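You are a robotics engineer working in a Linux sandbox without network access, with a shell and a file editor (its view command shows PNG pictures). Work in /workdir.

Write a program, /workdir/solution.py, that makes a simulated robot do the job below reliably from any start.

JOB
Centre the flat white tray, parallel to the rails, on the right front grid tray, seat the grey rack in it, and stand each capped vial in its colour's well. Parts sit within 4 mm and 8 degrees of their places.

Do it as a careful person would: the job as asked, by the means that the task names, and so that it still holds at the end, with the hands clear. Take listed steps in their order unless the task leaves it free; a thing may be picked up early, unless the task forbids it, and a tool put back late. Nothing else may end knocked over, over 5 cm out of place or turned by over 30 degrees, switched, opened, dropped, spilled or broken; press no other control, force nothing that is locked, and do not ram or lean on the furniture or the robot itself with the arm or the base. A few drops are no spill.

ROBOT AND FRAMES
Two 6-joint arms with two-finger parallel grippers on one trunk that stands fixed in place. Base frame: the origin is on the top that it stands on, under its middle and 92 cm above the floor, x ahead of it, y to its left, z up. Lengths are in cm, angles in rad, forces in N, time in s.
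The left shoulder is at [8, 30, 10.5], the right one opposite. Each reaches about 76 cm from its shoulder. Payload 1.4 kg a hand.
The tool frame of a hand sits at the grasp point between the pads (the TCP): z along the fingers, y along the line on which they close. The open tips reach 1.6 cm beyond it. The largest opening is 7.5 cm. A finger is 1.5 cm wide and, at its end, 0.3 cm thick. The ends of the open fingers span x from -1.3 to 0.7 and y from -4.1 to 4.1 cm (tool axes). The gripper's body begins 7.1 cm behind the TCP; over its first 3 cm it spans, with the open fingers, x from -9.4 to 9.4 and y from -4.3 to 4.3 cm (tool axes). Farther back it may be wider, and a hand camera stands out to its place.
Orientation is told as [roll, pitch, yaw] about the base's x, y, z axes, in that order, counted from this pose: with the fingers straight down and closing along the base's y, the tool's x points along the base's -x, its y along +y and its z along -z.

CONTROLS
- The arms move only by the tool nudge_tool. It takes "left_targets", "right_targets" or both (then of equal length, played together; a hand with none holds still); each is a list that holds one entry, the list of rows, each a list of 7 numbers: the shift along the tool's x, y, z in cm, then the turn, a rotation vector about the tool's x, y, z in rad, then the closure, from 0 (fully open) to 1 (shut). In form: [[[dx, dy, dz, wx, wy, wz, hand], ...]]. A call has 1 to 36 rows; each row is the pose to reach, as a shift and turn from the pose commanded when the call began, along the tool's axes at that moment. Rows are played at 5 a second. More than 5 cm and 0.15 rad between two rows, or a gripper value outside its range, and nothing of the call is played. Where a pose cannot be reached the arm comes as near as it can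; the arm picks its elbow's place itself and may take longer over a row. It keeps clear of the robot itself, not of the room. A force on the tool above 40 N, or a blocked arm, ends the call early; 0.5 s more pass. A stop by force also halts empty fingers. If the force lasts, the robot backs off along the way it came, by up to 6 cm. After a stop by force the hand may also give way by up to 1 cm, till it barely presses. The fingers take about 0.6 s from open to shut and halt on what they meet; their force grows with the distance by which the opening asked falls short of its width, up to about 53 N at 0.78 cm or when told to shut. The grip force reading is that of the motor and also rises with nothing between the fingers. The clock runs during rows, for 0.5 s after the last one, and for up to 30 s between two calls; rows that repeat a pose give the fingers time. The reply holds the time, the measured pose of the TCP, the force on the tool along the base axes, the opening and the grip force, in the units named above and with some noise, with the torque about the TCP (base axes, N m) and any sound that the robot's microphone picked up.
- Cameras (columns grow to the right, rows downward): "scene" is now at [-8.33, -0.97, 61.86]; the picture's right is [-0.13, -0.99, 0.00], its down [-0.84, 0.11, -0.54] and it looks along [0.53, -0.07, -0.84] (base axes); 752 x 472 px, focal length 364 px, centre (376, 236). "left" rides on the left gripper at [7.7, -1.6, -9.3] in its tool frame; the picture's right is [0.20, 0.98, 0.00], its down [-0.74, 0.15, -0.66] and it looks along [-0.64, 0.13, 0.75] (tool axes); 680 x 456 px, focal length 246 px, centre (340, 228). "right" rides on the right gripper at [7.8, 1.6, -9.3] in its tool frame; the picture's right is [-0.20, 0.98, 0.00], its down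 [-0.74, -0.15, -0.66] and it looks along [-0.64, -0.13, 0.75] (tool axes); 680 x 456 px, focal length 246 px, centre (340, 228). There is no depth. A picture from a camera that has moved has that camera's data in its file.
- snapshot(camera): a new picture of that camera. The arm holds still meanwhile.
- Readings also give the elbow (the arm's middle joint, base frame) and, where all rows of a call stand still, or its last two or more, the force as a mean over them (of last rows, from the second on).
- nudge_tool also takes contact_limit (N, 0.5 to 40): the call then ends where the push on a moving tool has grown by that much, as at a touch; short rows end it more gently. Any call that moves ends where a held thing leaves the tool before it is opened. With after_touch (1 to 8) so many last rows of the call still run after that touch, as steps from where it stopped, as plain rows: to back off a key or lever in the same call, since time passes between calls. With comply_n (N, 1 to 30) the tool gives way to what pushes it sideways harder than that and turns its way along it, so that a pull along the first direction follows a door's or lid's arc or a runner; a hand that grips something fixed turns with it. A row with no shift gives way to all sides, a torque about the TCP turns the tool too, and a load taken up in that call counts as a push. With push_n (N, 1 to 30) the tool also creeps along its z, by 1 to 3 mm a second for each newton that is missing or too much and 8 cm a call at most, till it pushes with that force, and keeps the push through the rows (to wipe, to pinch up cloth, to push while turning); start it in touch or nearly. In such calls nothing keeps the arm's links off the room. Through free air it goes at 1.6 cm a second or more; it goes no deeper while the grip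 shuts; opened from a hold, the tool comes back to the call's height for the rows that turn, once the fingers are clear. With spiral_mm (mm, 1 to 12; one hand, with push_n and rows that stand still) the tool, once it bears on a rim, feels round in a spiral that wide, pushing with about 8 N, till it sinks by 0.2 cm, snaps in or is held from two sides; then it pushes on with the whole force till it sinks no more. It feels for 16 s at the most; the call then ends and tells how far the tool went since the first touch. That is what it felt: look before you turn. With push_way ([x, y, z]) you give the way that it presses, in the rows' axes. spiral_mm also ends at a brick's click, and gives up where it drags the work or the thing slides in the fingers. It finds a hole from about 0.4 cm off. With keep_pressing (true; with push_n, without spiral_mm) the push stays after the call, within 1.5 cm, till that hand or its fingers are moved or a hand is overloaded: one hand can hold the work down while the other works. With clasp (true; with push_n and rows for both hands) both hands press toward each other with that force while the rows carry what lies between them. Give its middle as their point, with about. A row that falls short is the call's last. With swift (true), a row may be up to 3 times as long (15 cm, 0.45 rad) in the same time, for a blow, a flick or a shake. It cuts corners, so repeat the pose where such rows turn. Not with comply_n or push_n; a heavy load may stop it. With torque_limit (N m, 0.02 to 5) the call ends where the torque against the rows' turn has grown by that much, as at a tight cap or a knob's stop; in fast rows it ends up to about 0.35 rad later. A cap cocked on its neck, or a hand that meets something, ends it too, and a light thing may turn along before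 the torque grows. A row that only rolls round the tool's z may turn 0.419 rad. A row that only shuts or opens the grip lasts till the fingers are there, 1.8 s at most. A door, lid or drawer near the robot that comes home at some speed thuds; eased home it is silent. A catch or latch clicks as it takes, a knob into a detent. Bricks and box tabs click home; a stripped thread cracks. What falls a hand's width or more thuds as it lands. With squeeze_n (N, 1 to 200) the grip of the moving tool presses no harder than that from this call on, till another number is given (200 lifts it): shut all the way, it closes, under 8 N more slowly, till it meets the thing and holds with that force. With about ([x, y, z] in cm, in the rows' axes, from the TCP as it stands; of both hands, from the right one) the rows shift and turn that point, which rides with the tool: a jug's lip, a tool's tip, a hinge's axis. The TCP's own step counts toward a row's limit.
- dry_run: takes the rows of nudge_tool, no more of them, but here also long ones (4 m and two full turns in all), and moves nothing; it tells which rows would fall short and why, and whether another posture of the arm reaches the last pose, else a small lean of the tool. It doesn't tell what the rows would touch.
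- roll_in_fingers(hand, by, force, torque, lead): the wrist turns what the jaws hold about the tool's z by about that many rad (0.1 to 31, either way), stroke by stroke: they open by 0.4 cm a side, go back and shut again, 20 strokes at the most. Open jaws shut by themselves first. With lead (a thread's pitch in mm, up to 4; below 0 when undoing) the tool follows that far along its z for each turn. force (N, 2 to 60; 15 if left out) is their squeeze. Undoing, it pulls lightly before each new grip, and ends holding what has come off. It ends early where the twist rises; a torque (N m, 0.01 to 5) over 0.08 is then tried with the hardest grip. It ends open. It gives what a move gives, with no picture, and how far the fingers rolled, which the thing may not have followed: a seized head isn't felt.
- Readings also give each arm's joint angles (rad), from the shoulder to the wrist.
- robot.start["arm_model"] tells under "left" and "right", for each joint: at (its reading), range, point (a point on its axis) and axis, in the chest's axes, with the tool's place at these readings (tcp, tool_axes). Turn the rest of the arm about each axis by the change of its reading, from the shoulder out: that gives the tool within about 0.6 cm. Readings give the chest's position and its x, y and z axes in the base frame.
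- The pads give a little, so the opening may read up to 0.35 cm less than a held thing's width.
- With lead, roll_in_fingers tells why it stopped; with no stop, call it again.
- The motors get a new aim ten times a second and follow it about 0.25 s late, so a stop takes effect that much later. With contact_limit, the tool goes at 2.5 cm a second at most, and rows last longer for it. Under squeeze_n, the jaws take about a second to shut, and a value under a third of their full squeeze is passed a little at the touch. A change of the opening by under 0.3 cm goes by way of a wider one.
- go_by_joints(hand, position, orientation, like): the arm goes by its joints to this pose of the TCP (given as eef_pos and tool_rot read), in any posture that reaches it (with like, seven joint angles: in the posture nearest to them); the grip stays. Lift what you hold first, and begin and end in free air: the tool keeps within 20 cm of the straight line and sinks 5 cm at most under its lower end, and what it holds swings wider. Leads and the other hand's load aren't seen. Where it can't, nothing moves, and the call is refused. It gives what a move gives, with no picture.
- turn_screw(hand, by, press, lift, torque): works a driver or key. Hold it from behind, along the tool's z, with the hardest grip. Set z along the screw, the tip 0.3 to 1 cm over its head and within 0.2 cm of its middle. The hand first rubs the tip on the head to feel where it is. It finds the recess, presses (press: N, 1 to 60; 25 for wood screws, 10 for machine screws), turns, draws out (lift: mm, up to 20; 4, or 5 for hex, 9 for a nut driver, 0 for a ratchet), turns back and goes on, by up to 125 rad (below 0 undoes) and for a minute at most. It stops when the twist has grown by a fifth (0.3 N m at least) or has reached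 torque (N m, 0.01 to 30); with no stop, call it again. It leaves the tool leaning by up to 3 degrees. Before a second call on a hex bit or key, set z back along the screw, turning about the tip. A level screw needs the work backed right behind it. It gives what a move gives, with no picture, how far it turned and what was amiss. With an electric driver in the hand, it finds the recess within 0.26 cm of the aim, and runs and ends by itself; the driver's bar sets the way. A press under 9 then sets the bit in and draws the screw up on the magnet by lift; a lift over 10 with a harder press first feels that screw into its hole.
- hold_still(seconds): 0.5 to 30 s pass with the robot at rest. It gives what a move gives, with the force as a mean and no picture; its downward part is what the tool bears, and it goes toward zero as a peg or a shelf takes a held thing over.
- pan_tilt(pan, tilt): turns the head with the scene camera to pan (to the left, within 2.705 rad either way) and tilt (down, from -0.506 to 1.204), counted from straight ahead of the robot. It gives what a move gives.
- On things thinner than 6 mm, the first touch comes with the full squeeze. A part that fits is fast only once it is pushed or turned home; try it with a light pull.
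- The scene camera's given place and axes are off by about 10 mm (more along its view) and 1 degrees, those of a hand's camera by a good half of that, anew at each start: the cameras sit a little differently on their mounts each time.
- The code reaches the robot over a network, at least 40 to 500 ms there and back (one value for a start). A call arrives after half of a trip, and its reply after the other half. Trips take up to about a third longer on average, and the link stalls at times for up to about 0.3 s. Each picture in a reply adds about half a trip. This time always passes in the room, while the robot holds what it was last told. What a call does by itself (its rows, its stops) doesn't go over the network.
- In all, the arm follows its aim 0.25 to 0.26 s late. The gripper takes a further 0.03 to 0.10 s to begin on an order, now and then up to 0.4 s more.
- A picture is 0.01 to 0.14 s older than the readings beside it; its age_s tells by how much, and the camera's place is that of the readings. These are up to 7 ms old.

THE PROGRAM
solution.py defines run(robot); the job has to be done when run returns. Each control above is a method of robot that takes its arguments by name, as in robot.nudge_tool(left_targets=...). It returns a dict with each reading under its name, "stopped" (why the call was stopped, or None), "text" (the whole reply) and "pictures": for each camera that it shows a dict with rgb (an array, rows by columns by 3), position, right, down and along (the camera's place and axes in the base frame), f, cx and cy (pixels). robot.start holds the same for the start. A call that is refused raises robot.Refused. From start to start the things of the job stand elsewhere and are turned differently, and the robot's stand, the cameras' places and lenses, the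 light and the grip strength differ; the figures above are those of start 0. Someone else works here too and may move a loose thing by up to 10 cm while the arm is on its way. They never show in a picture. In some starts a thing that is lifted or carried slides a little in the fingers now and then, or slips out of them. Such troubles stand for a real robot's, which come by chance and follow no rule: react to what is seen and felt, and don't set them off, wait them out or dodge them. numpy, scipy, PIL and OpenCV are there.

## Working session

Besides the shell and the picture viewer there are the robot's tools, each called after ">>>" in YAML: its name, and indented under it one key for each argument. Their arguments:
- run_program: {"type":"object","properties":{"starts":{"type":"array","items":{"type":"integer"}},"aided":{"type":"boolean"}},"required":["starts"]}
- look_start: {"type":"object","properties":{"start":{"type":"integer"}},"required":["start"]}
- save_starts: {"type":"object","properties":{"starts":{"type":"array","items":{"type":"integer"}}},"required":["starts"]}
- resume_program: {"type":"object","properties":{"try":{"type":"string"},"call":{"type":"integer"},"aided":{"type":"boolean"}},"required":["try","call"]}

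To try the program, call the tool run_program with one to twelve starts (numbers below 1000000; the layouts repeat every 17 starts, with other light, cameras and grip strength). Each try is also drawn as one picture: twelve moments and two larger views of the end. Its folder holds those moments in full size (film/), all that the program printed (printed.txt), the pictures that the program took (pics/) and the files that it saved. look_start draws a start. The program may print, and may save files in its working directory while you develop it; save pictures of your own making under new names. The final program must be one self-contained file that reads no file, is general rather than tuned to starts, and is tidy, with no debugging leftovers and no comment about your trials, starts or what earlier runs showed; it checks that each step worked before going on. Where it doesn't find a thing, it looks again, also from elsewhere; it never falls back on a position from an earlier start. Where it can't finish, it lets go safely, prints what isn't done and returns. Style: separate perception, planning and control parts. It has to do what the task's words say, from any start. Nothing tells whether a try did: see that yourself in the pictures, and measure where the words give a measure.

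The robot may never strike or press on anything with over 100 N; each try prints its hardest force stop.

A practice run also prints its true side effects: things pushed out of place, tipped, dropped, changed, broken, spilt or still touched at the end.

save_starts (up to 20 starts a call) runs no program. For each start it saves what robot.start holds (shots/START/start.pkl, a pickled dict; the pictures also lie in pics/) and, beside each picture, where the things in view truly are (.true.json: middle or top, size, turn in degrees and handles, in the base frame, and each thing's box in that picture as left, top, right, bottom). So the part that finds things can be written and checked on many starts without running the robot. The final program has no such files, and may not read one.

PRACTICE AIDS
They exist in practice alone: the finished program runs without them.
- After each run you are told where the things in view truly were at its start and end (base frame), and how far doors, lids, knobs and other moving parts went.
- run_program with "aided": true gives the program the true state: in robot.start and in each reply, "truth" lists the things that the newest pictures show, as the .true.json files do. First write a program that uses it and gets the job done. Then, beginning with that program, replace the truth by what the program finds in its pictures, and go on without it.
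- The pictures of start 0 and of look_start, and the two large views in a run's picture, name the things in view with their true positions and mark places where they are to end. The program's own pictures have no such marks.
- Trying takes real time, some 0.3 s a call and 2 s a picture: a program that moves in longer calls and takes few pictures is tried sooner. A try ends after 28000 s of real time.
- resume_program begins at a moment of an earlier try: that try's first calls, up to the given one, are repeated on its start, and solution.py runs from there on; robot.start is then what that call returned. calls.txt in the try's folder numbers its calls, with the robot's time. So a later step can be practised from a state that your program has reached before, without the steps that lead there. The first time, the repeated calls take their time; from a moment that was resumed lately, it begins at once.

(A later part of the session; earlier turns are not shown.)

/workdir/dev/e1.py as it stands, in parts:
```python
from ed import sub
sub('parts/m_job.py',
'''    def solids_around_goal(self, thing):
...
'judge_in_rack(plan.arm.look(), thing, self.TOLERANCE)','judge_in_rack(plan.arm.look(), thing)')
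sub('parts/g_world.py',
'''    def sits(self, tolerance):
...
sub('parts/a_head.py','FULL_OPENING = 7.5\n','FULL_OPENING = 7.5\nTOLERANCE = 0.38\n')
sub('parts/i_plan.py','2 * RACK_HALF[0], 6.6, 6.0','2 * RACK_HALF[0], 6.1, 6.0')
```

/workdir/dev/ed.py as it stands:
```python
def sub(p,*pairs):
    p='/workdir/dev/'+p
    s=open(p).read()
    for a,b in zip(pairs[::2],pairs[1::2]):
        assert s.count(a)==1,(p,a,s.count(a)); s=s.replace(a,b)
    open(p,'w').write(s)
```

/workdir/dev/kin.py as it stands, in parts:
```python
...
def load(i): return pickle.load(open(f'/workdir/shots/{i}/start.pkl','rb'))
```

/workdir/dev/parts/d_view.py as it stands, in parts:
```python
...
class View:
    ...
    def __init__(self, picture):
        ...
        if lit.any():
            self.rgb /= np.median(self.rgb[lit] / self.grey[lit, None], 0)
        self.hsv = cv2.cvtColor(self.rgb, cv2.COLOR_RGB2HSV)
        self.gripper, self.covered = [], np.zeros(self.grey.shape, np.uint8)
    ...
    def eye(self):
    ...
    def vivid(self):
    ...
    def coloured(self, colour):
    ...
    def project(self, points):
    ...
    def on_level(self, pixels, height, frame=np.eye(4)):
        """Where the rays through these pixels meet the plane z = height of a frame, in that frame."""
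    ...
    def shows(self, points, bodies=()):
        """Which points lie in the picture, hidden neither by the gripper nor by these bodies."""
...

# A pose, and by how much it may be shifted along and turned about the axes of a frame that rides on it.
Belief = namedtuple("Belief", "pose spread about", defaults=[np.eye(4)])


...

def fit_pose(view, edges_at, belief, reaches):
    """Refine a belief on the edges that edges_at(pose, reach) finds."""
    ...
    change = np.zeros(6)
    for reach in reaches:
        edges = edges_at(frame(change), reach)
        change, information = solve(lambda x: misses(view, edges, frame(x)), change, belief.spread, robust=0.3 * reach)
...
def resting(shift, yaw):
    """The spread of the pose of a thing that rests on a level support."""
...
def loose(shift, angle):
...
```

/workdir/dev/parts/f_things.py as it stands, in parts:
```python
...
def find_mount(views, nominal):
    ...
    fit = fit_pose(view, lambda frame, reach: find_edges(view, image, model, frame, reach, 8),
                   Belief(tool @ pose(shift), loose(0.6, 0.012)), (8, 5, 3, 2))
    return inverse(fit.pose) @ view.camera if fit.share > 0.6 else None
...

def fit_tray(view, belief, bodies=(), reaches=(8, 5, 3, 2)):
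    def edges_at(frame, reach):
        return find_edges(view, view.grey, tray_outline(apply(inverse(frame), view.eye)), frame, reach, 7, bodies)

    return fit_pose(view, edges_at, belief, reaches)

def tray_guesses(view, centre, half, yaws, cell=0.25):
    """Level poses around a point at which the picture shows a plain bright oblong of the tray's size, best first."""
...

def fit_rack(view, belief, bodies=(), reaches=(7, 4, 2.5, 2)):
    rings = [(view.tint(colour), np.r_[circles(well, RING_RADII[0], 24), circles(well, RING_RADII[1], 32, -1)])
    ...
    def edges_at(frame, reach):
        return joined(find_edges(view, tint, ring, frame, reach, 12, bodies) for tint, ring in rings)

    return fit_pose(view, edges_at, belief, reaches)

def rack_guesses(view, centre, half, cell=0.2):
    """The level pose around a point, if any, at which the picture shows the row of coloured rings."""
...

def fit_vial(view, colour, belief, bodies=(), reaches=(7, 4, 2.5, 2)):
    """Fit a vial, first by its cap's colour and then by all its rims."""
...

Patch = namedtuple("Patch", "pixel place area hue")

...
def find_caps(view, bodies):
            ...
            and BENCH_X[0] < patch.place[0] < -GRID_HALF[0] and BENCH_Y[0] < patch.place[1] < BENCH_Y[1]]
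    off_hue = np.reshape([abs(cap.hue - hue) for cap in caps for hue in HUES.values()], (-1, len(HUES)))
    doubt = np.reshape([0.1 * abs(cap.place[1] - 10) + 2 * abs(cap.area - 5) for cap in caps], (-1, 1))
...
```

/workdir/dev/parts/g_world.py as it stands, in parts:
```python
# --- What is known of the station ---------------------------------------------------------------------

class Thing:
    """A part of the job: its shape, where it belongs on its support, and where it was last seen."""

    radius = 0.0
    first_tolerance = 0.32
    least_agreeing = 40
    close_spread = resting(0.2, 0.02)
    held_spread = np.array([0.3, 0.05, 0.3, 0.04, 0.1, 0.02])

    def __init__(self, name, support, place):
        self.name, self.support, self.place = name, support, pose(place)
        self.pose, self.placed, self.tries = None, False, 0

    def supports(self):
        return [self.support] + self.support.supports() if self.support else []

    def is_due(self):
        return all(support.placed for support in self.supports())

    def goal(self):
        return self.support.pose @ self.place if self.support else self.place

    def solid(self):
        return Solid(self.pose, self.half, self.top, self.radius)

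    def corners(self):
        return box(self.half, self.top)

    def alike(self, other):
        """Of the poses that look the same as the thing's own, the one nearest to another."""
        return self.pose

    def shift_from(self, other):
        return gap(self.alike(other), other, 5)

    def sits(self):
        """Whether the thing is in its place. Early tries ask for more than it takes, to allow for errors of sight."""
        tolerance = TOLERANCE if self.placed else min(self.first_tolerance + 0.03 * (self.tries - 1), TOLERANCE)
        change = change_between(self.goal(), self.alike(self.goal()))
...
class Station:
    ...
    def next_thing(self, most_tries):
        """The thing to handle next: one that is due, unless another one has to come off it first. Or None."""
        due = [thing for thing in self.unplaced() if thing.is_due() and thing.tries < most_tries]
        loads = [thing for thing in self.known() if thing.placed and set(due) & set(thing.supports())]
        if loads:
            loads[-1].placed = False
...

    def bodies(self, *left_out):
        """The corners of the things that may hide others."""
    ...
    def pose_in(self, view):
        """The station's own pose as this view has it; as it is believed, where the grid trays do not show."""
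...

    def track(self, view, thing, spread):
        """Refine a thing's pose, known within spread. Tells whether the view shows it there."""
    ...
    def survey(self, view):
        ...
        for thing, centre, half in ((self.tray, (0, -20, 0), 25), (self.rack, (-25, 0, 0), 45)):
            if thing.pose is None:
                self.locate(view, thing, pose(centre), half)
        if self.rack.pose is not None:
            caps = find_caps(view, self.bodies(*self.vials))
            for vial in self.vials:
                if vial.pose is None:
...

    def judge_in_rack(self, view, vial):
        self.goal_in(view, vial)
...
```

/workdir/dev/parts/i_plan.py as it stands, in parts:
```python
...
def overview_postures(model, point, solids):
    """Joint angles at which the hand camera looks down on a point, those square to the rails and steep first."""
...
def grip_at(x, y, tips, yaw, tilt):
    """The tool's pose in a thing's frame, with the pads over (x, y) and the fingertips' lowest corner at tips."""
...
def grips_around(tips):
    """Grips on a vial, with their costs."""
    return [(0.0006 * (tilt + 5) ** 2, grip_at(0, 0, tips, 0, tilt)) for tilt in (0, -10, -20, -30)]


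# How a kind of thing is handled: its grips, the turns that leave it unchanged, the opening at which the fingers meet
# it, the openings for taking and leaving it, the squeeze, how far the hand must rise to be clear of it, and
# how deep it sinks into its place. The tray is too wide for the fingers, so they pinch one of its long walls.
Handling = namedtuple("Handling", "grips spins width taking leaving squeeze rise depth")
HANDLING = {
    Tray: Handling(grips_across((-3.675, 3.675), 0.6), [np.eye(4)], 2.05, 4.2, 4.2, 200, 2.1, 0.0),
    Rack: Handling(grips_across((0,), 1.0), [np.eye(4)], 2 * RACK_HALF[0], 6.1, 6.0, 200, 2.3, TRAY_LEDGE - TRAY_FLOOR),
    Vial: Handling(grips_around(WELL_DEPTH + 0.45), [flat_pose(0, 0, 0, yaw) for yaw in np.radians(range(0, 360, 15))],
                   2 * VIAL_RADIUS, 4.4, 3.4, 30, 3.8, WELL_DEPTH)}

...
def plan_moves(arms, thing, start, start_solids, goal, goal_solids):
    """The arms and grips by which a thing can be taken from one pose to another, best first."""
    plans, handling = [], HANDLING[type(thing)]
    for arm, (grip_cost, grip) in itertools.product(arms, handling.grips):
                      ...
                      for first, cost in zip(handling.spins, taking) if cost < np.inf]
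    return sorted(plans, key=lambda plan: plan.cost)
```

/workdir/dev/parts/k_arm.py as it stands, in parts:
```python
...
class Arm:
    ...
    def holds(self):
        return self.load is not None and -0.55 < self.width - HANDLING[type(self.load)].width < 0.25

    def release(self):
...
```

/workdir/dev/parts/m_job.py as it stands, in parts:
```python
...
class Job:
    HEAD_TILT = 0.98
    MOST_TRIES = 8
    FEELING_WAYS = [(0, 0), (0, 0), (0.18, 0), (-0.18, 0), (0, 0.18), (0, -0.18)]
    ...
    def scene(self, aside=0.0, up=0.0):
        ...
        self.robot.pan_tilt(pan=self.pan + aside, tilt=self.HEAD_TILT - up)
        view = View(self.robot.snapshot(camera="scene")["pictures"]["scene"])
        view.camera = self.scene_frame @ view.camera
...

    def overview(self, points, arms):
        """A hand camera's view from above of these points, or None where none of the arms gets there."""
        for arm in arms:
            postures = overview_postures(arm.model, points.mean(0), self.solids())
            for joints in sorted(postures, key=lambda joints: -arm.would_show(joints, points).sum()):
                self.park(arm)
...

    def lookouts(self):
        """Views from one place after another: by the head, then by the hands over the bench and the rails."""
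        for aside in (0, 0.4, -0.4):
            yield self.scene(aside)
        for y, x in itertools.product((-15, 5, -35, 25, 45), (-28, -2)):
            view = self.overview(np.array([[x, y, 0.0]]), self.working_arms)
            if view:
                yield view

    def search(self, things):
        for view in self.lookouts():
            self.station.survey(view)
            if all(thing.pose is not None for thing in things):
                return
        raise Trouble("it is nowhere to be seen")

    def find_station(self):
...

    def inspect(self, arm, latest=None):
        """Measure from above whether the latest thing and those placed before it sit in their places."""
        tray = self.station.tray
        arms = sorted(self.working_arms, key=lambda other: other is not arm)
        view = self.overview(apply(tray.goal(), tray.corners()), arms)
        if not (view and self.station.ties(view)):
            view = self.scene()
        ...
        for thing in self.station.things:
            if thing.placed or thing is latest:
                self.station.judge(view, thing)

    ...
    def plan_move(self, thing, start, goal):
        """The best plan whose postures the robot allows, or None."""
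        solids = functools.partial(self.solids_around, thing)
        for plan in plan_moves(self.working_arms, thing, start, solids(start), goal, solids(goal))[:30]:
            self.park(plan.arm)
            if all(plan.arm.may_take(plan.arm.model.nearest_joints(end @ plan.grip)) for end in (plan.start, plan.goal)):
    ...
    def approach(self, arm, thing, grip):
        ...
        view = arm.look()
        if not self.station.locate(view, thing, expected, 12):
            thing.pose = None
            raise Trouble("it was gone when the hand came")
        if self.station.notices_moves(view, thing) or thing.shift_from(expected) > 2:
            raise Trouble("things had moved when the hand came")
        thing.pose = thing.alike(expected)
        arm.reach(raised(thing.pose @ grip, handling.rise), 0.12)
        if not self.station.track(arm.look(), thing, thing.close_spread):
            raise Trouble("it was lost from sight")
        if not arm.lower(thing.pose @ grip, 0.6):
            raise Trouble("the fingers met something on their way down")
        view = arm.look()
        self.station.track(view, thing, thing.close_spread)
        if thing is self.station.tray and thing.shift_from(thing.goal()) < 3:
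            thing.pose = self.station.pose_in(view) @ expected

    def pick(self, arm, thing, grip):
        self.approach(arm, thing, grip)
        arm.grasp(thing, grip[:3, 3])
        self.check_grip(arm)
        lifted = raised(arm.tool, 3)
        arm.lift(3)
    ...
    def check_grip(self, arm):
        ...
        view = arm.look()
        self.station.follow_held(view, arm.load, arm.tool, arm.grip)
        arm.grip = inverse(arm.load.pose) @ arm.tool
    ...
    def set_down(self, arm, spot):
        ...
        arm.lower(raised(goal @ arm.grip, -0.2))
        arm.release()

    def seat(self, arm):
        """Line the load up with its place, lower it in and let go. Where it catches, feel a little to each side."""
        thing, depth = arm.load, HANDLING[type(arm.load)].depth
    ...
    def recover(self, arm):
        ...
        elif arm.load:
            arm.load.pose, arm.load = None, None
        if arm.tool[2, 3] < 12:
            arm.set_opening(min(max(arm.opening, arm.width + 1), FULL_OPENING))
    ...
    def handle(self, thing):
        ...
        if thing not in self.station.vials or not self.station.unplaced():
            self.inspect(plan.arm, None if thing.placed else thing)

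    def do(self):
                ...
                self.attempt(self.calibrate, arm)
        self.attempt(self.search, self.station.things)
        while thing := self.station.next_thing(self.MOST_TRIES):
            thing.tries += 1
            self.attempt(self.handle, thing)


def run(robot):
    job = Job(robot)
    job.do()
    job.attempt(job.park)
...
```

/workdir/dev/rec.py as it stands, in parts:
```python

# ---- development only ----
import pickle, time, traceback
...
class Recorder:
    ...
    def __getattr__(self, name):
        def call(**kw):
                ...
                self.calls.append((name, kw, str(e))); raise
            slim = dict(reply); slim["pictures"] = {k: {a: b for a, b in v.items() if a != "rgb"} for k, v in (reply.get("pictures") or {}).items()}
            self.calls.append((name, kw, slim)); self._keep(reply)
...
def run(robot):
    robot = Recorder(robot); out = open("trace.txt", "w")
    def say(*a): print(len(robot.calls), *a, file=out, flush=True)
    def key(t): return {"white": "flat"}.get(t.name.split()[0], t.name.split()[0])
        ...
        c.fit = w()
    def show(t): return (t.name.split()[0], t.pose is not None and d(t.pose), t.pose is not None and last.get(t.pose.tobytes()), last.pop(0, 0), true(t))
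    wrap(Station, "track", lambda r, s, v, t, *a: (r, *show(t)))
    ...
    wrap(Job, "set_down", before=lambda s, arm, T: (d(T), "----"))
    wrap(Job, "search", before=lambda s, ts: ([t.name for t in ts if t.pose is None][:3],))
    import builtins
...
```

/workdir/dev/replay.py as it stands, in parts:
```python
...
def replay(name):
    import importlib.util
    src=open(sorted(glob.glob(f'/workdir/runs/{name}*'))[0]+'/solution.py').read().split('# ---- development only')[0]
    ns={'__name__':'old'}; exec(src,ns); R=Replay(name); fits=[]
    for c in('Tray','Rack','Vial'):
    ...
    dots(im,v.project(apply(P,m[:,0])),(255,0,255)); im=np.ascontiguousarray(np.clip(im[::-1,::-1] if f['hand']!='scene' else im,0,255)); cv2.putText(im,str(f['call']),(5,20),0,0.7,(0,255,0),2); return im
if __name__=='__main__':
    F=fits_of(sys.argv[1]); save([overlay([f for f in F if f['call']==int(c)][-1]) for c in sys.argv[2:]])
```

```bash
cd /workdir/dev; cp -r parts parts_v2; grep -h "track False\|locate False" ../runs/01[678]_*/trace.txt | sed -E 's/ +/ /g' | cut -c1-140; cat > e2.py <<'EOF'
from ed import sub
sub('parts/d_view.py',
'''            self.rgb /= np.median(self.rgb[lit] / self.grey[lit, None], 0)
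''','''            cast = np.median(self.rgb[lit] / self.grey[lit, None], 0)
            self.rgb = np.minimum(self.rgb / cast, 255 / cast.max())
''',
'''# A pose, and by how much it may be shifted along and turned about the axes of a frame that rides on it.
Belief = namedtuple("Belief", "pose spread about", defaults=[np.eye(4)])
''','''# A pose, by how much it may be shifted along and turned about the axes of a frame that rides on it, and within how
# many pixels its edges are sought in each round.
Belief = namedtuple("Belief", "pose spread about reaches", defaults=[np.eye(4), (7.5, 4.5, 2.5, 2)])
NEAR_REACHES, FAR_REACHES = (4, 2.5, 2), (14, 8, 4, 2.5, 2)
''',
'def fit_pose(view, edges_at, belief, reaches):','def fit_pose(view, edges_at, belief):',
'    for reach in reaches:\n','    for reach in belief.reaches:\n')
sub('parts/f_things.py',
'Belief(tool @ pose(shift), loose(0.6, 0.012)), (8, 5, 3, 2))','Belief(tool @ pose(shift), loose(0.6, 0.012)))',
'def fit_tray(view, belief, bodies=(), reaches=(8, 5, 3, 2)):','def fit_tray(view, belief, bodies):',
'''frame, reach, 7, bodies)

    return fit_pose(view, edges_at, belief, reaches)''','''frame, reach, 7, bodies)

    return fit_pose(view, edges_at, belief)''',
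'def fit_rack(view, belief, bodies=(), reaches=(7, 4, 2.5, 2)):','def fit_rack(view, belief, bodies):',
'''in rings)

    return fit_pose(view, edges_at, belief, reaches)''','''in rings)

    return fit_pose(view, edges_at, belief)''',
'def fit_vial(view, colour, belief, bodies=(), reaches=(7, 4, 2.5, 2)):','def fit_vial(view, colour, belief, bodies):',
'return fit_pose(view, edges_at, belief, reaches)','return fit_pose(view, edges_at, belief)')
s=open('parts/f_things.py').read()
s=s[:s.index('Patch = namedtuple')]+'''Patch = namedtuple("Patch", "place span area hue")


def patches(view, mask, height):
    """A mask's patches, with the place, the widest span and the level area that they would have at this height."""
    _, labels, stats, middles = cv2.connectedComponentsWithStats(mask.astype(np.uint8))
    found = []
    for label in 1 + np.flatnonzero(stats[1:, 4] >= 8):
        place, beside, below = view.on_level(middles[label] + [[0, 0], [1, 0], [0, 1]], height)
        rays = view.rays(cv2.convexHull(cv2.findNonZero((labels == label).astype(np.uint8))).reshape(-1, 2))
        found.append(Patch(place, length(rays - rays[:, None]).max() * length(place - view.eye),
                           stats[label, 4] * length(np.cross(beside - place, below - place)),
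                           np.median(wrapped(view.hsv[..., 0][labels == label] - 150, 360)) + 150))
    return found


def cap_places(view, colour, height, rack):
    """Where a cap of this colour may be at this height. The rack's rings have the same colours."""
    caps = [patch.place for patch in patches(view, view.coloured(colour), height)
            if 0.7 < patch.span / (2 * CAP.radius) < 1.35]
    over_rack = view.on_level(view.project(np.reshape(caps, (-1, 3))), RACK_TOP, rack)
    return list(itertools.compress(caps, length(over_rack - WELLS[colour]) > RING_RADII[1] + 0.3))


def lying(cap, yaw):
    """The pose of a vial that lies on its side with its cap at this point."""
    return flat_pose(*cap, yaw) @ pose((-CAP_MIDDLE, 0, 0), turn((0, np.pi / 2, 0)))


def find_caps(view, bodies):
    """Poses of the vials that stand on the bench beside these bodies, by colour, from an overview."""
    caps = [patch for patch in patches(view, view.vivid(), CAP_MIDDLE) if 1.2 < patch.area < 10
            and BENCH_X[0] < patch.place[0] < -GRID_HALF[0] and BENCH_Y[0] < patch.place[1] < BENCH_Y[1]
            and view.shows(view.on_level(view.project([patch.place]), 0), bodies)]
'''+s[s.index('    off_hue = np.reshape'):]
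open('parts/f_things.py','w').write(s)

s=open('parts/g_world.py').read()
s='''# --- What is known of the station ---------------------------------------------------------------------

class Thing:
    """A part of the job: its shape, where it belongs on its support, and where it was last seen."""

    radius = 0.0
    first_tolerance = 0.32
    least_agreeing = 40
    close_spread = resting(0.2, 0.02)
    held_spread = np.array([0.3, 0.05, 0.3, 0.04, 0.1, 0.02])
    slides = list(itertools.product((0, 0.7), (0, -0.15, 0.15)))

    def __init__(self, name, support, place):
        self.name, self.support, self.place = name, support, pose(place)
        self.pose, self.lost, self.placed = self.goal(), True, False
        self.goal_height = self.pose[2, 3]
        self.tries = self.seatings = 0

    def supports(self):
        return [self.support] + self.support.supports() if self.support else []

    def is_due(self):
        return all(support.placed for support in self.supports())

    def goal(self):
        return self.support.pose @ self.place if self.support else self.place

    def solid(self):
        return Solid(self.pose, self.half, self.top, self.radius)

    def corners(self):
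        return box(self.half, self.top)

    def alike(self, other):
        """Of the poses that look the same as the thing's own, the one nearest to another."""
        return self.pose

    def shift_from(self, other):
        return gap(self.alike(other), other, 5)

    def sits(self):
        """Whether the thing is in its place. Early seatings are asked for more, to allow for errors of sight."""
        tolerance = TOLERANCE if self.placed else min(self.first_tolerance + 0.03 * (self.seatings - 1), TOLERANCE)
        change = change_between(self.goal(), self.alike(self.goal()))
        return length(change[:2]) < tolerance and abs(change[2]) < 0.35 and length(change[3:]) < 0.05

    def trusts(self, fit):
        return fit.share >= 0.4 and fit.agreeing >= self.least_agreeing

    def upsets(self, view, guesses, half):
        """Beliefs for the thing lying askew, as after a fall, where it was guessed to be level."""
        top = pose(self.top * UP)
        for guess, roll in itertools.product(guesses, (0, -0.3, 0.3)):
            yield Belief(guess @ top @ pose(-self.top * UP @ turn((0, -roll, 0)), turn((0, roll, 0))),
                         loose(1, 0.1), top, FAR_REACHES)

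    def grip_at_width(self, grip, width):
        """The grip as the fingers' opening tells it."""
        return grip


class Tray(Thing):
    """From close by, little shows where the tray lies along its own length."""

    half, top = TRAY_HALF, TRAY_TOP
    first_tolerance = 0.2
    close_spread = Thing.close_spread * (1, 0.01, 1, 1, 1, 1)
    held_spread = np.array([0.003, 0.02, 0.003, 0.02, 0.02, 0.01])
    slides = Thing.slides[:3]

    def fit(self, view, belief, bodies):
        return fit_tray(view, belief, bodies)

    def guesses(self, view, centre, half):
        rough = tray_guesses(view, centre, half, np.radians(np.arange(-45, 46, 3)))
        return [guess @ pose((0, along, 0)) for guess in rough for along in (0, -1.2, 1.2)]

    def grip_at_width(self, grip, width):
        """Once it has slid past its ledge, the tray hangs by its narrower rim."""
        outward = np.sign(grip[0, 3]) * (TRAY_HALF[0] - width / 2) - grip[0, 3]
        return pose((outward, 0, abs(outward))) @ grip if abs(outward) > 0.3 else grip


class Rack(Thing):
    half, top = RACK_HALF, RACK_TOP

    def fit(self, view, belief, bodies):
        return fit_rack(view, belief, bodies)

    def guesses(self, view, centre, half):
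        return rack_guesses(view, centre, half)


class Vial(Thing):
    half, top, radius = (0, 0), VIAL_TOP, VIAL_RADIUS
    first_tolerance = TOLERANCE
    least_agreeing = 25
    held_spread = np.array([0.2, 0.01, 0.2, 0.003, 0.1, 0.003])
    slides = list(itertools.product((0, 0.9, 1.8), (0, -0.3, 0.3)))

    def __init__(self, colour, rack):
        super().__init__(f"{colour} vial", rack, WELLS[colour] - WELL_DEPTH * UP)
        self.colour = colour

    def corners(self):
        return cylinder(VIAL_RADIUS, 0, VIAL_TOP)

    def alike(self, other):
        return self.pose @ flat_pose(0, 0, 0, yaw_of(inverse(self.pose) @ other))

    def fit(self, view, belief, bodies):
        return fit_vial(view, self.colour, belief, bodies)

    def caps(self, view, centre, half):
        return [cap for cap in cap_places(view, self.colour, centre[2], self.support.pose) if length(cap - centre) < half]

    def guesses(self, view, centre, half):
        return [pose(cap - CAP_MIDDLE * UP) for cap in self.caps(view, centre + CAP_MIDDLE * UP, half)]

    def upsets(self, view, guesses, half):
        """Beliefs for the vial leaning or lying on the bench or on what is higher. That shows only from nearby."""
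        for level, standing in itertools.product((0, GRID_TOP, self.goal_height + 1), (True, False)):
            centre = at_height(guesses[0], level + (CAP_MIDDLE if standing else VIAL_RADIUS))[:3, 3]
            spread = np.array([0.5, 0.5, 0.8 if level else 0.1, *((0.1, 0.1, 0.01) if standing else (0.01, 0.01, 0.2))])
            for cap in self.caps(view, centre, half):
                if length(cap - view.eye) < 32 and (cap[0] > BENCH_X[1] or not level):
                    turned = [lying(cap, yaw) for yaw in np.radians(range(0, 360, 20))]
                    for guess in [pose(cap - CAP_MIDDLE * UP)] if standing else turned:
                        yield Belief(guess, spread, inverse(guess) @ pose(cap))


class Station:
    """The grid trays and the job's things."""

    def __init__(self):
        self.grids = []
        self.tray = Tray("white tray", None, GRID_TOP * UP)
        self.rack = Rack("grey rack", self.tray, TRAY_FLOOR * UP)
        self.vials = [Vial(colour, self.rack) for colour in HUES]
        self.things = [self.tray, self.rack] + self.vials

    def known(self, *left_out):
        return [thing for thing in self.things if not thing.lost and thing not in left_out]

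    def unplaced(self):
        return [thing for thing in self.things if not (thing.placed and thing.is_due())]

    def next_thing(self, most_tries):
        due = [thing for thing in self.unplaced() if thing.is_due() and thing.tries < most_tries]
        return min(due, key=lambda thing: thing.tries, default=None)

    def loads_on(self, thing):
        return [load for load in self.known() if thing in load.supports() and load.shift_from(load.goal()) < 2]

'''+s[s.index('    def bodies(self'):s.index('    def track(self')]+'''    def best_pose(self, view, thing, usual, unusual=()):
        """The pose that fits best from the usual beliefs, unless an unusual one does clearly better; or None."""
        best, best_merit = None, 0
        for beliefs, weight in ((usual, 1), (unusual, 0.72)):
            for fit in filter(thing.trusts, (thing.fit(view, belief, self.bodies(thing)) for belief in beliefs)):
                if weight * fit.agreeing * fit.share > best_merit:
                    best, best_merit = fit, weight * fit.agreeing * fit.share
            if best and best.share > 0.85:
                break
        return best and best.pose

    def track(self, view, thing, spread):
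        """Refine a thing's pose, known within spread. Tells whether the view shows it there."""
        return self.note(thing, self.best_pose(view, thing, [Belief(thing.pose, spread)]))

    def follow_held(self, view, thing, tool, grip):
        """Set a held thing's pose: as the grip has it, unless the view clearly shows that it has slid."""
        thing.pose, pads = tool @ inverse(grip), grip @ pose(UP)
        slid = [pads @ offset((0, 0, -down, 0, pivot, 0)) for down, pivot in thing.slides]
        self.note(thing, self.best_pose(
            view, thing, [Belief(thing.pose, 0.15 * thing.held_spread, pads, NEAR_REACHES)],
            [Belief(thing.pose @ pads @ inverse(at), thing.held_spread, at, FAR_REACHES) for at in slid]))

    def find(self, view, thing, expected, half):
        """The pose of a thing that the view shows resting within half of an expected pose, or None."""
        guesses = [expected] + [
            guess for height in (0, thing.goal_height)
            for guess in thing.guesses(view, at_height(expected, height)[:3, 3], half)
            if any((abs(guess - grid)[:2, 3] < GRID_HALF).all() for grid in self.grids) == (height > 0)]
        return self.best_pose(view, thing, [Belief(guess, resting(1, 0.05)) for guess in guesses],
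                              thing.upsets(view, guesses, half))

    @staticmethod
    def note(thing, found):
        if found is not None:
            thing.pose, thing.lost = found, False
        return found is not None

    def locate(self, view, thing, half):
        """Find a thing within half of its last pose, and note the new one. Tells whether the view shows it."""
        return self.note(thing, self.find(view, thing, thing.pose, half))

    def notices_moves(self, view, thing):
        """Tell whether another vial has been moved into the neighbourhood of a thing, and note where it stands."""
        for vial in (vial for vial in self.known(thing) if vial in self.vials and not vial.placed):
            found = self.find(view, vial, vial.pose, 12)
            if found is not None and gap(found, vial.pose, 0) > 2 and gap(found, thing.pose, 0) < 15:
                return self.note(vial, found)
        return False

    def survey(self, view):
        """Look over the whole station for the things whose place is not known."""
        for thing, centre, half in ((self.tray, (0, -20, 0), 25), (self.rack, (-25, 0, 0), 45)):
            if thing.lost:
                self.note(thing, self.find(view, thing, pose(centre), half))
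        if not self.rack.lost:
            caps = find_caps(view, self.bodies(*self.vials))
            for vial in self.vials:
                if vial.lost and not (view.eye[2] < 40 and self.locate(view, vial, 80)):
                    self.note(vial, caps.get(vial.colour))

    def goal_in(self, view, thing):
        """A thing's place as this view has it."""
        if thing.support is not self.rack:
            return self.pose_in(view) @ thing.goal()
        if not (self.track(view, self.rack, loose(0.3, 0.01)) or self.locate(view, self.rack, 3)):
            raise Trouble("the rack was not seen in its place")
        return thing.goal()

    def judge(self, view, thing):
        """Note whether a thing sits in its place."""
        thing.lost = not self.locate(view, thing, 12)
        thing.placed = not thing.lost and thing.sits()

'''+s[s.index('    def judge_in_rack'):]
open('parts/g_world.py','w').write(s)

sub('parts/i_plan.py',
'''    """Grips on a vial, with their costs."""
    return [(0.0006 * (tilt + 5) ** 2, grip_at(0, 0, tips, 0, tilt)) for tilt in (0, -10, -20, -30)]
''','''    """Grips on a vial, with their costs. The most slanting ones can take it lying and stand it up."""
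    return [(0.0006 * (tilt + 5) ** 2 + 0.1 * max(0, abs(tilt + 15) - 15),
             grip_at(0, 0, tips + 0.25 * (abs(tilt) > 45), 0, tilt)) for tilt in (0, -10, -20, -30, -40, -51, 35, 48)]
''',
'''the opening at which the fingers meet
# it,''','''the openings at which the fingers hold
# it,''',
'"grips spins width taking','"grips spins widths taking',
'0.6), [np.eye(4)], 2.05, 4.2','0.45), [np.eye(4)], (0.6, 2.3), 4.2',
'[np.eye(4)], 2 * RACK_HALF[0], 6.1','[np.eye(4)], (4.15, 4.95), 6.1',
'2 * VIAL_RADIUS, 4.4','(1.6, 2.75), 4.4')
sub('parts/k_arm.py',
'''        return self.load is not None and -0.55 < self.width - HANDLING[type(self.load)].width < 0.25
''','''        least, most = HANDLING[type(self.load)].widths if self.load else (0, 0)
        return least < self.width < most
''')
EOF
python3 e2.py
```

```text
47 locate False grey False False (11, 0.03) T [-28.9 -14.9] z1.2 f0.0 y17 t0
49 locate False grey False False (108, 0.32) T [-28.9 -14.9] z1.2 f0.0 y17 t0
51 locate False grey False False (23, 0.07) T [-28.9 -14.9] z1.2 f0.0 y17 t0
47 locate False grey False False (13, 0.04) T [-28.9 -14.9] z1.2 f0.0 y17 t0
49 locate False grey False False (107, 0.32) T [-28.9 -14.9] z1.2 f0.0 y17 t0
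51 locate False grey False False (28, 0.08) T [-28.9 -14.9] z1.2 f0.0 y17 t0
115 track False grey [-28.95 -14.99 0.07 -0.13 -0.01 17.32] (272, 1.0) (17, 0.06) T [-28.5 -22.2] z1.2 f0.0 y18 t0
164 locate False orange [-31.88 24.6 0. 0. 0. 0. ] (0, 0.0) (0, 0) T [-20.8 2.7] z2.6 f0.0 y-24 t0
```

```bash
cd /workdir/dev; cat > e3.py <<'EOF'
from ed import sub
sub('parts/g_world.py',
'''    def next_thing(self, most_tries):
        due = [thing for thing in self.unplaced() if thing.is_due() and thing.tries < most_tries]
        return min(due, key=lambda thing: thing.tries, default=None)

    def loads_on(self, thing):
        return [load for load in self.known() if thing in load.supports() and load.shift_from(load.goal()) < 2]
''','''    def next_thing(self, most_tries):
        """The thing to handle next: one that is due, unless another one has to come off it first. Or None."""
        due = [thing for thing in self.unplaced() if thing.is_due() and thing.tries < most_tries]
        thing = min(due, key=lambda thing: thing.tries, default=None)
        loads = [load for load in self.known()
                 if thing in load.supports() and load.shift_from(load.goal()) < 2 and load.tries < most_tries]
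        return loads[-1] if loads and not (thing.lost or thing.sits()) else thing
''',
'''        self.tries = self.seatings = 0
''','''        self.tries, self.seatings, self.failed_grips = 0, 0, []
''')
sub('parts/m_job.py',
'''    def lookouts(self):
        """Views from one place after another: by the head, then by the hands over the bench and the rails."""
        for aside in (0, 0.4, -0.4):
            yield self.scene(aside)
        for y, x in itertools.product((-15, 5, -35, 25, 45), (-28, -2)):
            view = self.overview(np.array([[x, y, 0.0]]), self.working_arms)
            if view:
                yield view

    def search(self, things):
        for view in self.lookouts():
            self.station.survey(view)
            if all(thing.pose is not None for thing in things):
                return
        raise Trouble("it is nowhere to be seen")
''','''    def search(self, thing):
        """Look for a thing from one place after another: where it was last, by the head, over the bench and rails."""
        lookouts = [(self.scene, aside) for aside in (0, 0.4, -0.4)]
        lookouts += [(self.overview, [(x, y, 0)]) for y in (-15, 5, -35, 25, 45) for x in (-28, -2)]
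        if thing.tries:
            lookouts.insert(thing.tries % 3 == 0, (self.overview, apply(thing.pose, thing.corners())))
        for view in filter(None, (look(where) for look, where in lookouts)):
            self.station.survey(view)
            if not thing.lost:
                return
        thing.tries += 3
        raise Trouble(f"the {thing.name} is nowhere to be seen")
''',
'''    def overview(self, points, arms):
        """A hand camera's view from above of these points, or None where none of the arms gets there."""
        for arm in arms:
            postures = overview_postures(arm.model, points.mean(0), self.solids())
''','''    def overview(self, points):
        """A hand camera's view from above of these points, or None where no arm gets there."""
        points, middle = np.array(points, float), np.mean(points, 0)
        for arm in sorted(self.working_arms, key=lambda arm: length(arm.tool[:3, 3] - middle)):
            postures = overview_postures(arm.model, middle, self.solids())
''',
'''    def inspect(self, arm, latest=None):
        """Measure from above whether the latest thing and those placed before it sit in their places."""
        tray = self.station.tray
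        arms = sorted(self.working_arms, key=lambda other: other is not arm)
        view = self.overview(apply(tray.goal(), tray.corners()), arms)
''','''    def inspect(self, latest):
        """Measure from above whether the latest thing and those placed before it sit in their places."""
        tray = self.station.tray
        view = self.overview(apply(tray.goal(), tray.corners()))
''',
'''            if thing.placed or thing is latest:
''','''            if view.shows(apply(thing.pose, thing.corners())).mean() > 0.7 if thing.placed else thing is latest:
''',
'''        """The best plan whose postures the robot allows, or None."""
        solids = functools.partial(self.solids_around, thing)
        for plan in plan_moves(self.working_arms, thing, start, solids(start), goal, solids(goal))[:30]:
''','''        """The best plan whose postures the robot allows, or None."""
        solids = functools.partial(self.solids_around, thing)
        for plan in plan_moves(self.working_arms, thing, start, solids(start), goal, solids(goal))[:30]:
''',
'''        if not self.station.locate(view, thing, expected, 12):
            thing.pose = None
            raise Trouble("it was gone when the hand came")
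        if self.station.notices_moves(view, thing) or thing.shift_from(expected) > 2:
            raise Trouble("things had moved when the hand came")
        thing.pose = thing.alike(expected)
        arm.reach(raised(thing.pose @ grip, handling.rise), 0.12)
        if not self.station.track(arm.look(), thing, thing.close_spread):
            raise Trouble("it was lost from sight")
        if not arm.lower(thing.pose @ grip, 0.6):
            raise Trouble("the fingers met something on their way down")
        view = arm.look()
        self.station.track(view, thing, thing.close_spread)
        if thing is self.station.tray and thing.shift_from(thing.goal()) < 3:
            thing.pose = self.station.pose_in(view) @ expected

    def pick(self, arm, thing, grip):
        self.approach(arm, thing, grip)
        arm.grasp(thing, grip[:3, 3])
        self.check_grip(arm)
''','''        if not self.station.locate(view, thing, 12):
            raise Trouble("it was gone when the hand came")
        if self.station.notices_moves(view, thing) or thing.shift_from(expected) > 2:
            raise Trouble("things had moved when the hand came")
        thing.pose = thing.alike(expected)
        arm.reach(raised(thing.pose @ grip, handling.rise), 0.12)
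        self.look_closely(arm, thing)
        if not arm.lower(thing.pose @ grip, 0.6):
            raise Trouble("the fingers met something on their way down")
        view = self.look_closely(arm, thing)
        if thing is self.station.tray and thing.shift_from(thing.goal()) < 3 and thing.shift_from(expected) < 0.8:
            thing.pose[1, 3] = (self.station.pose_in(view) @ expected)[1, 3]

    def look_closely(self, arm, thing):
        view = arm.look()
        if not self.station.track(view, thing, thing.close_spread):
            raise Trouble("it was lost from sight")
        return view

    def pick(self, arm, thing, grip):
        thing.placed = False
        thing.failed_grips.append(grip)
        self.approach(arm, thing, grip)
        arm.grasp(thing, grip[:3, 3])
        self.check_grip(arm)
        thing.failed_grips.pop()
''',
'self.station.follow_held(view, arm.load, arm.tool, arm.grip)','self.station.follow_held(view, arm.load, arm.tool, arm.load.grip_at_width(arm.grip, arm.width))',
'''                arm.release()
                return
''','''                arm.release()
                thing.seatings += 1
                return
''',
'''            arm.load.pose, arm.load = None, None
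''','''            arm.load.pose, arm.load = at_height(arm.tool @ inverse(arm.grip), GRID_TOP / 2), None
''',
'''        if thing.pose is None:
            self.search([thing])
        if thing.placed:
            return
''','''        if thing.is_due() and thing.sits():
            self.inspect(thing)
            return
''',
'self.inspect(plan.arm, None if thing.placed else thing)','self.inspect(thing)',
'''        self.attempt(self.search, self.station.things)
        while thing := self.station.next_thing(self.MOST_TRIES):
            thing.tries += 1
            self.attempt(self.handle, thing)
''','''        while thing := self.station.next_thing(self.MOST_TRIES):
            if thing.lost:
                self.attempt(self.search, thing)
            else:
                thing.tries += 1
                if not self.attempt(self.handle, thing):
                    thing.lost, thing.placed = True, False
''','MOST_TRIES = 8','MOST_TRIES = 10')
sub('parts/g_world.py',
'''        """The thing to handle next: one that is due, unless another one has to come off it first. Or None."""
        due = [thing for thing in self.unplaced() if thing.is_due() and thing.tries < most_tries]
        thing = min(due, key=lambda thing: thing.tries, default=None)
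''','''        """The thing to see to next: a lost one, else one that is due or has to come off that one first. Or None."""
        due = [thing for thing in self.unplaced() if (thing.lost or thing.is_due()) and thing.tries < most_tries]
        thing = min(due, key=lambda thing: thing.tries - 2.5 * thing.lost, default=None)
''')
sub('parts/i_plan.py',
'''    """The arms and grips by which a thing can be taken from one pose to another, best first."""
''','''    """The arms and grips by which a thing can be taken from one pose to another, best first. Grips like those
    that have failed count as worse."""
''',
'key=lambda plan: plan.cost)','key=lambda plan: plan.cost + sum(0.4 for grip in thing.failed_grips if gap(grip, plan.grip) < 3))')
sub('rec.py','''    def show(t): return (t.name.split()[0], t.pose is not None and d(t.pose), t.pose is not None and last.get(t.pose.tobytes()), last.pop(0, 0), true(t))''',
'''    def show(t): b = last.pop(0, 0); return (t.name.split()[0], d(t.pose), last.get(t.pose.tobytes()) or ("none", b), true(t))''',
'lambda s, ts: ([t.name for t in ts if t.pose is None][:3],)','lambda s, t: (t.name,)',
'    def say(*a): print(len(robot.calls), *a, file=out, flush=True)','    def say(*a): print(len(robot.calls), *" ".join(map(str, a)).split(), file=out, flush=True)')
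EOF
python3 e3.py && bash build.sh dev && python3 -c "import sol"
cat > t30.py <<'EOF'
"""regression of find / follow_held / survey on logged runs"""
from replay import *
import os
def events(name):
    p=f'/workdir/dev/ev_{name}.pkl'
    if os.path.exists(p): return pickle.load(open(p,'rb'))
    src=open(sorted(glob.glob(f'/workdir/runs/{name}*'))[0]+'/solution.py').read().split('# ---- development only')[0]
    ns={'__name__':'old'}; exec(src,ns); R=Replay(name); ev=[]
    for m in('find','follow_held','track'):
        def w(m=m,f=getattr(ns['Station'],m)):
            def g(s,view,thing,*a):
                i=max(j for j in range(R.n) if R.log[j][0]=='snapshot'); cam=R.log[i][1]['camera']; arm=getattr(job,cam) if cam!='scene' else None
                e=dict(kind=m,by=sys._getframe(1).f_code.co_name,call=R.n,name=thing.name,file=R.log[i][2]['pictures'][cam]['file'],pic={k:v for k,v in R.log[i][2]['pictures'][cam].items() if k!='rgb'},camera=view.camera.copy(),gripper=view.gripper,args=a,
                  tool=arm and view.camera@inverse(arm.mount),width=arm and arm.width,truth=dict(R.truth),hand=cam,grids=s.grids,poses=[None if getattr(t,'lost',0) else t.pose for t in s.things])
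                r=f(s,view,thing,*a); e['result']=r if m=='find' else thing.pose; ev.append(e); return r
            return g
        setattr(ns['Station'],m,w())
    try: job=ns['Job'](R); ns['print']=lambda *a: None; job.do()
    except Done as e: print(e)
    pickle.dump(ev,open(p,'wb')); return ev
def station_of(e):
    s=Station(); s.grids=e['grids']
    for t,p in zip(s.things,e['poses']):
        if p is not None: t.pose,t.lost=p,False
    return s,next(t for t in s.things if t.name==e['name'])
def tr(e):
    t=e['truth'].get({'white':'flat'}.get(e['name'].split()[0],e['name'].split()[0])); return t and (np.array(t['centre'])-[*e['truth']['central']['centre'][:2],0],t['tilt'])
def d(T): return None if T is None else deg(change_between(np.eye(4),T))
if __name__=='__main__':
  for name in sys.argv[1:]:
    t0=time.time(); E=events(name); t1=time.time()
    for e in E:
        s,t=station_of(e); v=view_of(e); r=getattr(s,e['kind'])(v,t,*e['args']); r=r if e['kind']=='find' else t.pose; o=e['result']
        if (r is None)!=(o is None) or r is not None and max(length(apply(r,[(0,0,0),(0,0,t.top)])-apply(o,[(0,0,0),(0,0,t.top)])))>0.25:
            print(name,e['call'],e['kind'],e['by'],e['hand'],e['name'],'old',d(o),'new',d(r),tr(e))
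    print(name,len(E),round(t1-t0),round(time.time()-t1))
EOF
(python3 t30.py 017_start28 018_start27 018_start17 018_start22 > o1.txt 2>&1 & python3 t30.py 018_start23 018_start26 018_start29 > o2.txt 2>&1; wait); cat o1.txt o2.txt | sed -E 's/ +/ /g' | cut -c1-200
```

```text
017_start28 72 find locate right white tray old [ -2.49 -28.44 0.08 -0.06 0.13 0.05] new [ -2.86 -29.32 -0.4 -0.44 19.6 0.13] (array([ -2.5, -29.4, 0.4]), 20)
017_start28 86 find locate right white tray old [ -2.49 -29.03 0.12 0.02 0.18 -0.09] new [ -2.86 -29.35 -0.39 -0.47 19.63 -0.03] (array([ -2.5, -29.4, 0.4]), 20)
017_start28 97 find locate scene white tray old [ -2.53 -29.54 0.05 -0.04 -0.24 0.12] new [ -2.99 -29.19 0.49 -4.01 -3.85 -2.87] (array([ -2.5, -29.4, 0.4]), 20)
017_start28 101 find locate right white tray old [ -2.51 -28.48 0.09 -0.01 0.15 -0.09] new [ -2.89 -29.32 -0.37 -0.4 19.7 -0.06] (array([ -2.5, -29.4, 0.4]), 20)
017_start28 115 find locate right white tray old [ -2.54 -28.44 0.1 -0.08 0.16 -0. ] new [ -2.91 -29.36 -0.4 -0.34 19.66 0.07] (array([ -2.5, -29.4, 0.4]), 20)
017_start28 125 find locate scene white tray old [ -2.53 -29.58 0.05 -0.04 -0.24 0.12] new [ -3.04 -29.17 0.56 -3.73 -3.61 -2.69] (array([ -2.5, -29.4, 0.4]), 20)
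017_start28 129 find locate right white tray old [ -2.48 -28.47 0.09 -0.01 0.13 -0.05] new [ -2.86 -29.29 -0.4 -0.47 19.59 0.05] (array([ -2.5, -29.4, 0.4]), 20)
017_start28 143 find locate right white tray old [ -2.51 -29.28 0.12 0.01 -0.12 -0.11] new [ -2.9 -29.35 -0.42 -0.42 19.56 -0.04] (array([ -2.5, -29.4, 0.4]), 20)
017_start28 153 find locate scene white tray old [ -2.53 -29.52 0.05 -0.05 -0.24 0.11] new [ -3.1 -29.12 0.62 -3.68 -3.54 -2.65] (array([ -2.5, -29.4, 0.4]), 20)
017_start28 157 find locate right white tray old [ -2.51 -28.9 0.13 0.03 0.17 -0.14] new [ -2.89 -29.35 -0.39 -0.5 19.68 -0.08] (array([ -2.5, -29.4, 0.4]), 20)
017_start28 82 69 29
018_start27 78 find locate scene white tray old [ 3.38 1.4 0.1 0.1 -0.41 0.17] new [ 0.5 0.22 2.94 0.09 -0.43 0.1 ] (array([0.6, 0.3, 3.7]), 0)
018_start27 16 34 4
018_start17 330 find locate right purple vial old [ 0.37 -11.33 4.07 0.05 0.09 -0. ] new [ 2.14 -12.72 3.11 -0.62 -0.33 -0. ] (array([ 0.1, -11.2, 6.7]), 0)
018_start17 137 55 22
018_start22 53 find locate right white tray old [ -0.3 -29.27 0.01 -0.44 -0.15 -0.02] new [ -0.41 -28.65 0.33 0.01 6.92 -0.07] (array([ -0.3, -29.4, 0.9]), 0)
018_start22 88 find locate right white tray old [-0.38 -0.41 2.66 -0.15 0.15 0.46] new [-0.49 0.3 2.99 -0.13 6.63 0.45] (array([-0.3, -0.4, 3.7]), 0)
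018_start22 196 find notices_moves left green vial old None new [-32.98 25.3 0. -2.73 -1.55 -0. ] (array([-33.1, 25.5, 2.6]), 0)
018_start22 158 57 32
018_start23 126 86 28
018_start26 322 find locate right green vial old [ 0.18 -2.5 4.06 0.08 -0.35 0.38] new [ 1.91 -2.93 3.08 0.19 0.5 0. ] (array([ 0. , -2.4, 6.7]), 0)
018_start26 135 61 26
018_start29 125 50 23
```

```bash
cd /workdir/dev; cat > t31.py <<'EOF'
from t30 import *
ims=[]
for a in sys.argv[1:]:
    name,call,who=a.split(':'); e=[e for e in events(name) if e['call']==int(call) and e['name'].startswith(who) and e['kind']!='track'][0]
    s,t=station_of(e); v=view_of(e); F=[]; f=t.fit
    def g(view,b,*a): r=f(view,b,*a); F.append((b,r)); return r
    t.fit=g; getattr(s,e['kind'])(v,t,*e['args'])
    us=[x for x in F if (x[0].spread==F[0][0].spread).all()]; un=[x for x in F if not (x[0].spread==F[0][0].spread).all()]
    for grp in (us,un):
        if not grp: continue
        b,r=max(grp,key=lambda x:x[1].agreeing*x[1].share); print(a,len(grp),d(r.pose),r.agreeing,round(r.share,2))
        im=overlay(dict(e,pose=r.pose),v=v)
        if 'vial' in e['name']:
            c=(np.array(v.grey.shape[::-1])-v.project(apply(r.pose,(0,0,3)))).astype(int); c=np.clip(c,(85,57),(595,399)); im=cv2.resize(im[c[1]-57:c[1]+57,c[0]-85:c[0]+85],None,fx=4,fy=4)
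        ims.append(im)
save(ims)
EOF
python3 t31.py 018_start22:53:white 018_start17:330:purple 018_start26:322:green
```

```text
018_start22:53:white 13 [ -0.3  -29.35  -0.01  -0.2    0.07  -0.02] 95 0.7
018_start22:53:white 39 [ -0.41 -28.65   0.33   0.01   6.92  -0.07] 125 0.74
018_start17:330:purple 1 [  0.41 -11.33   4.07   0.12  -0.32  -0.19] 35 0.65
018_start17:330:purple 20 [  2.14 -12.72   3.11  -0.62  -0.33  -0.  ] 42 0.78
018_start26:322:green 2 [ 0.24 -2.52  4.    0.03  0.09  0.  ] 29 0.54
018_start26:322:green 21 [ 1.91 -2.93  3.08  0.19  0.5   0.  ] 42 0.78
```

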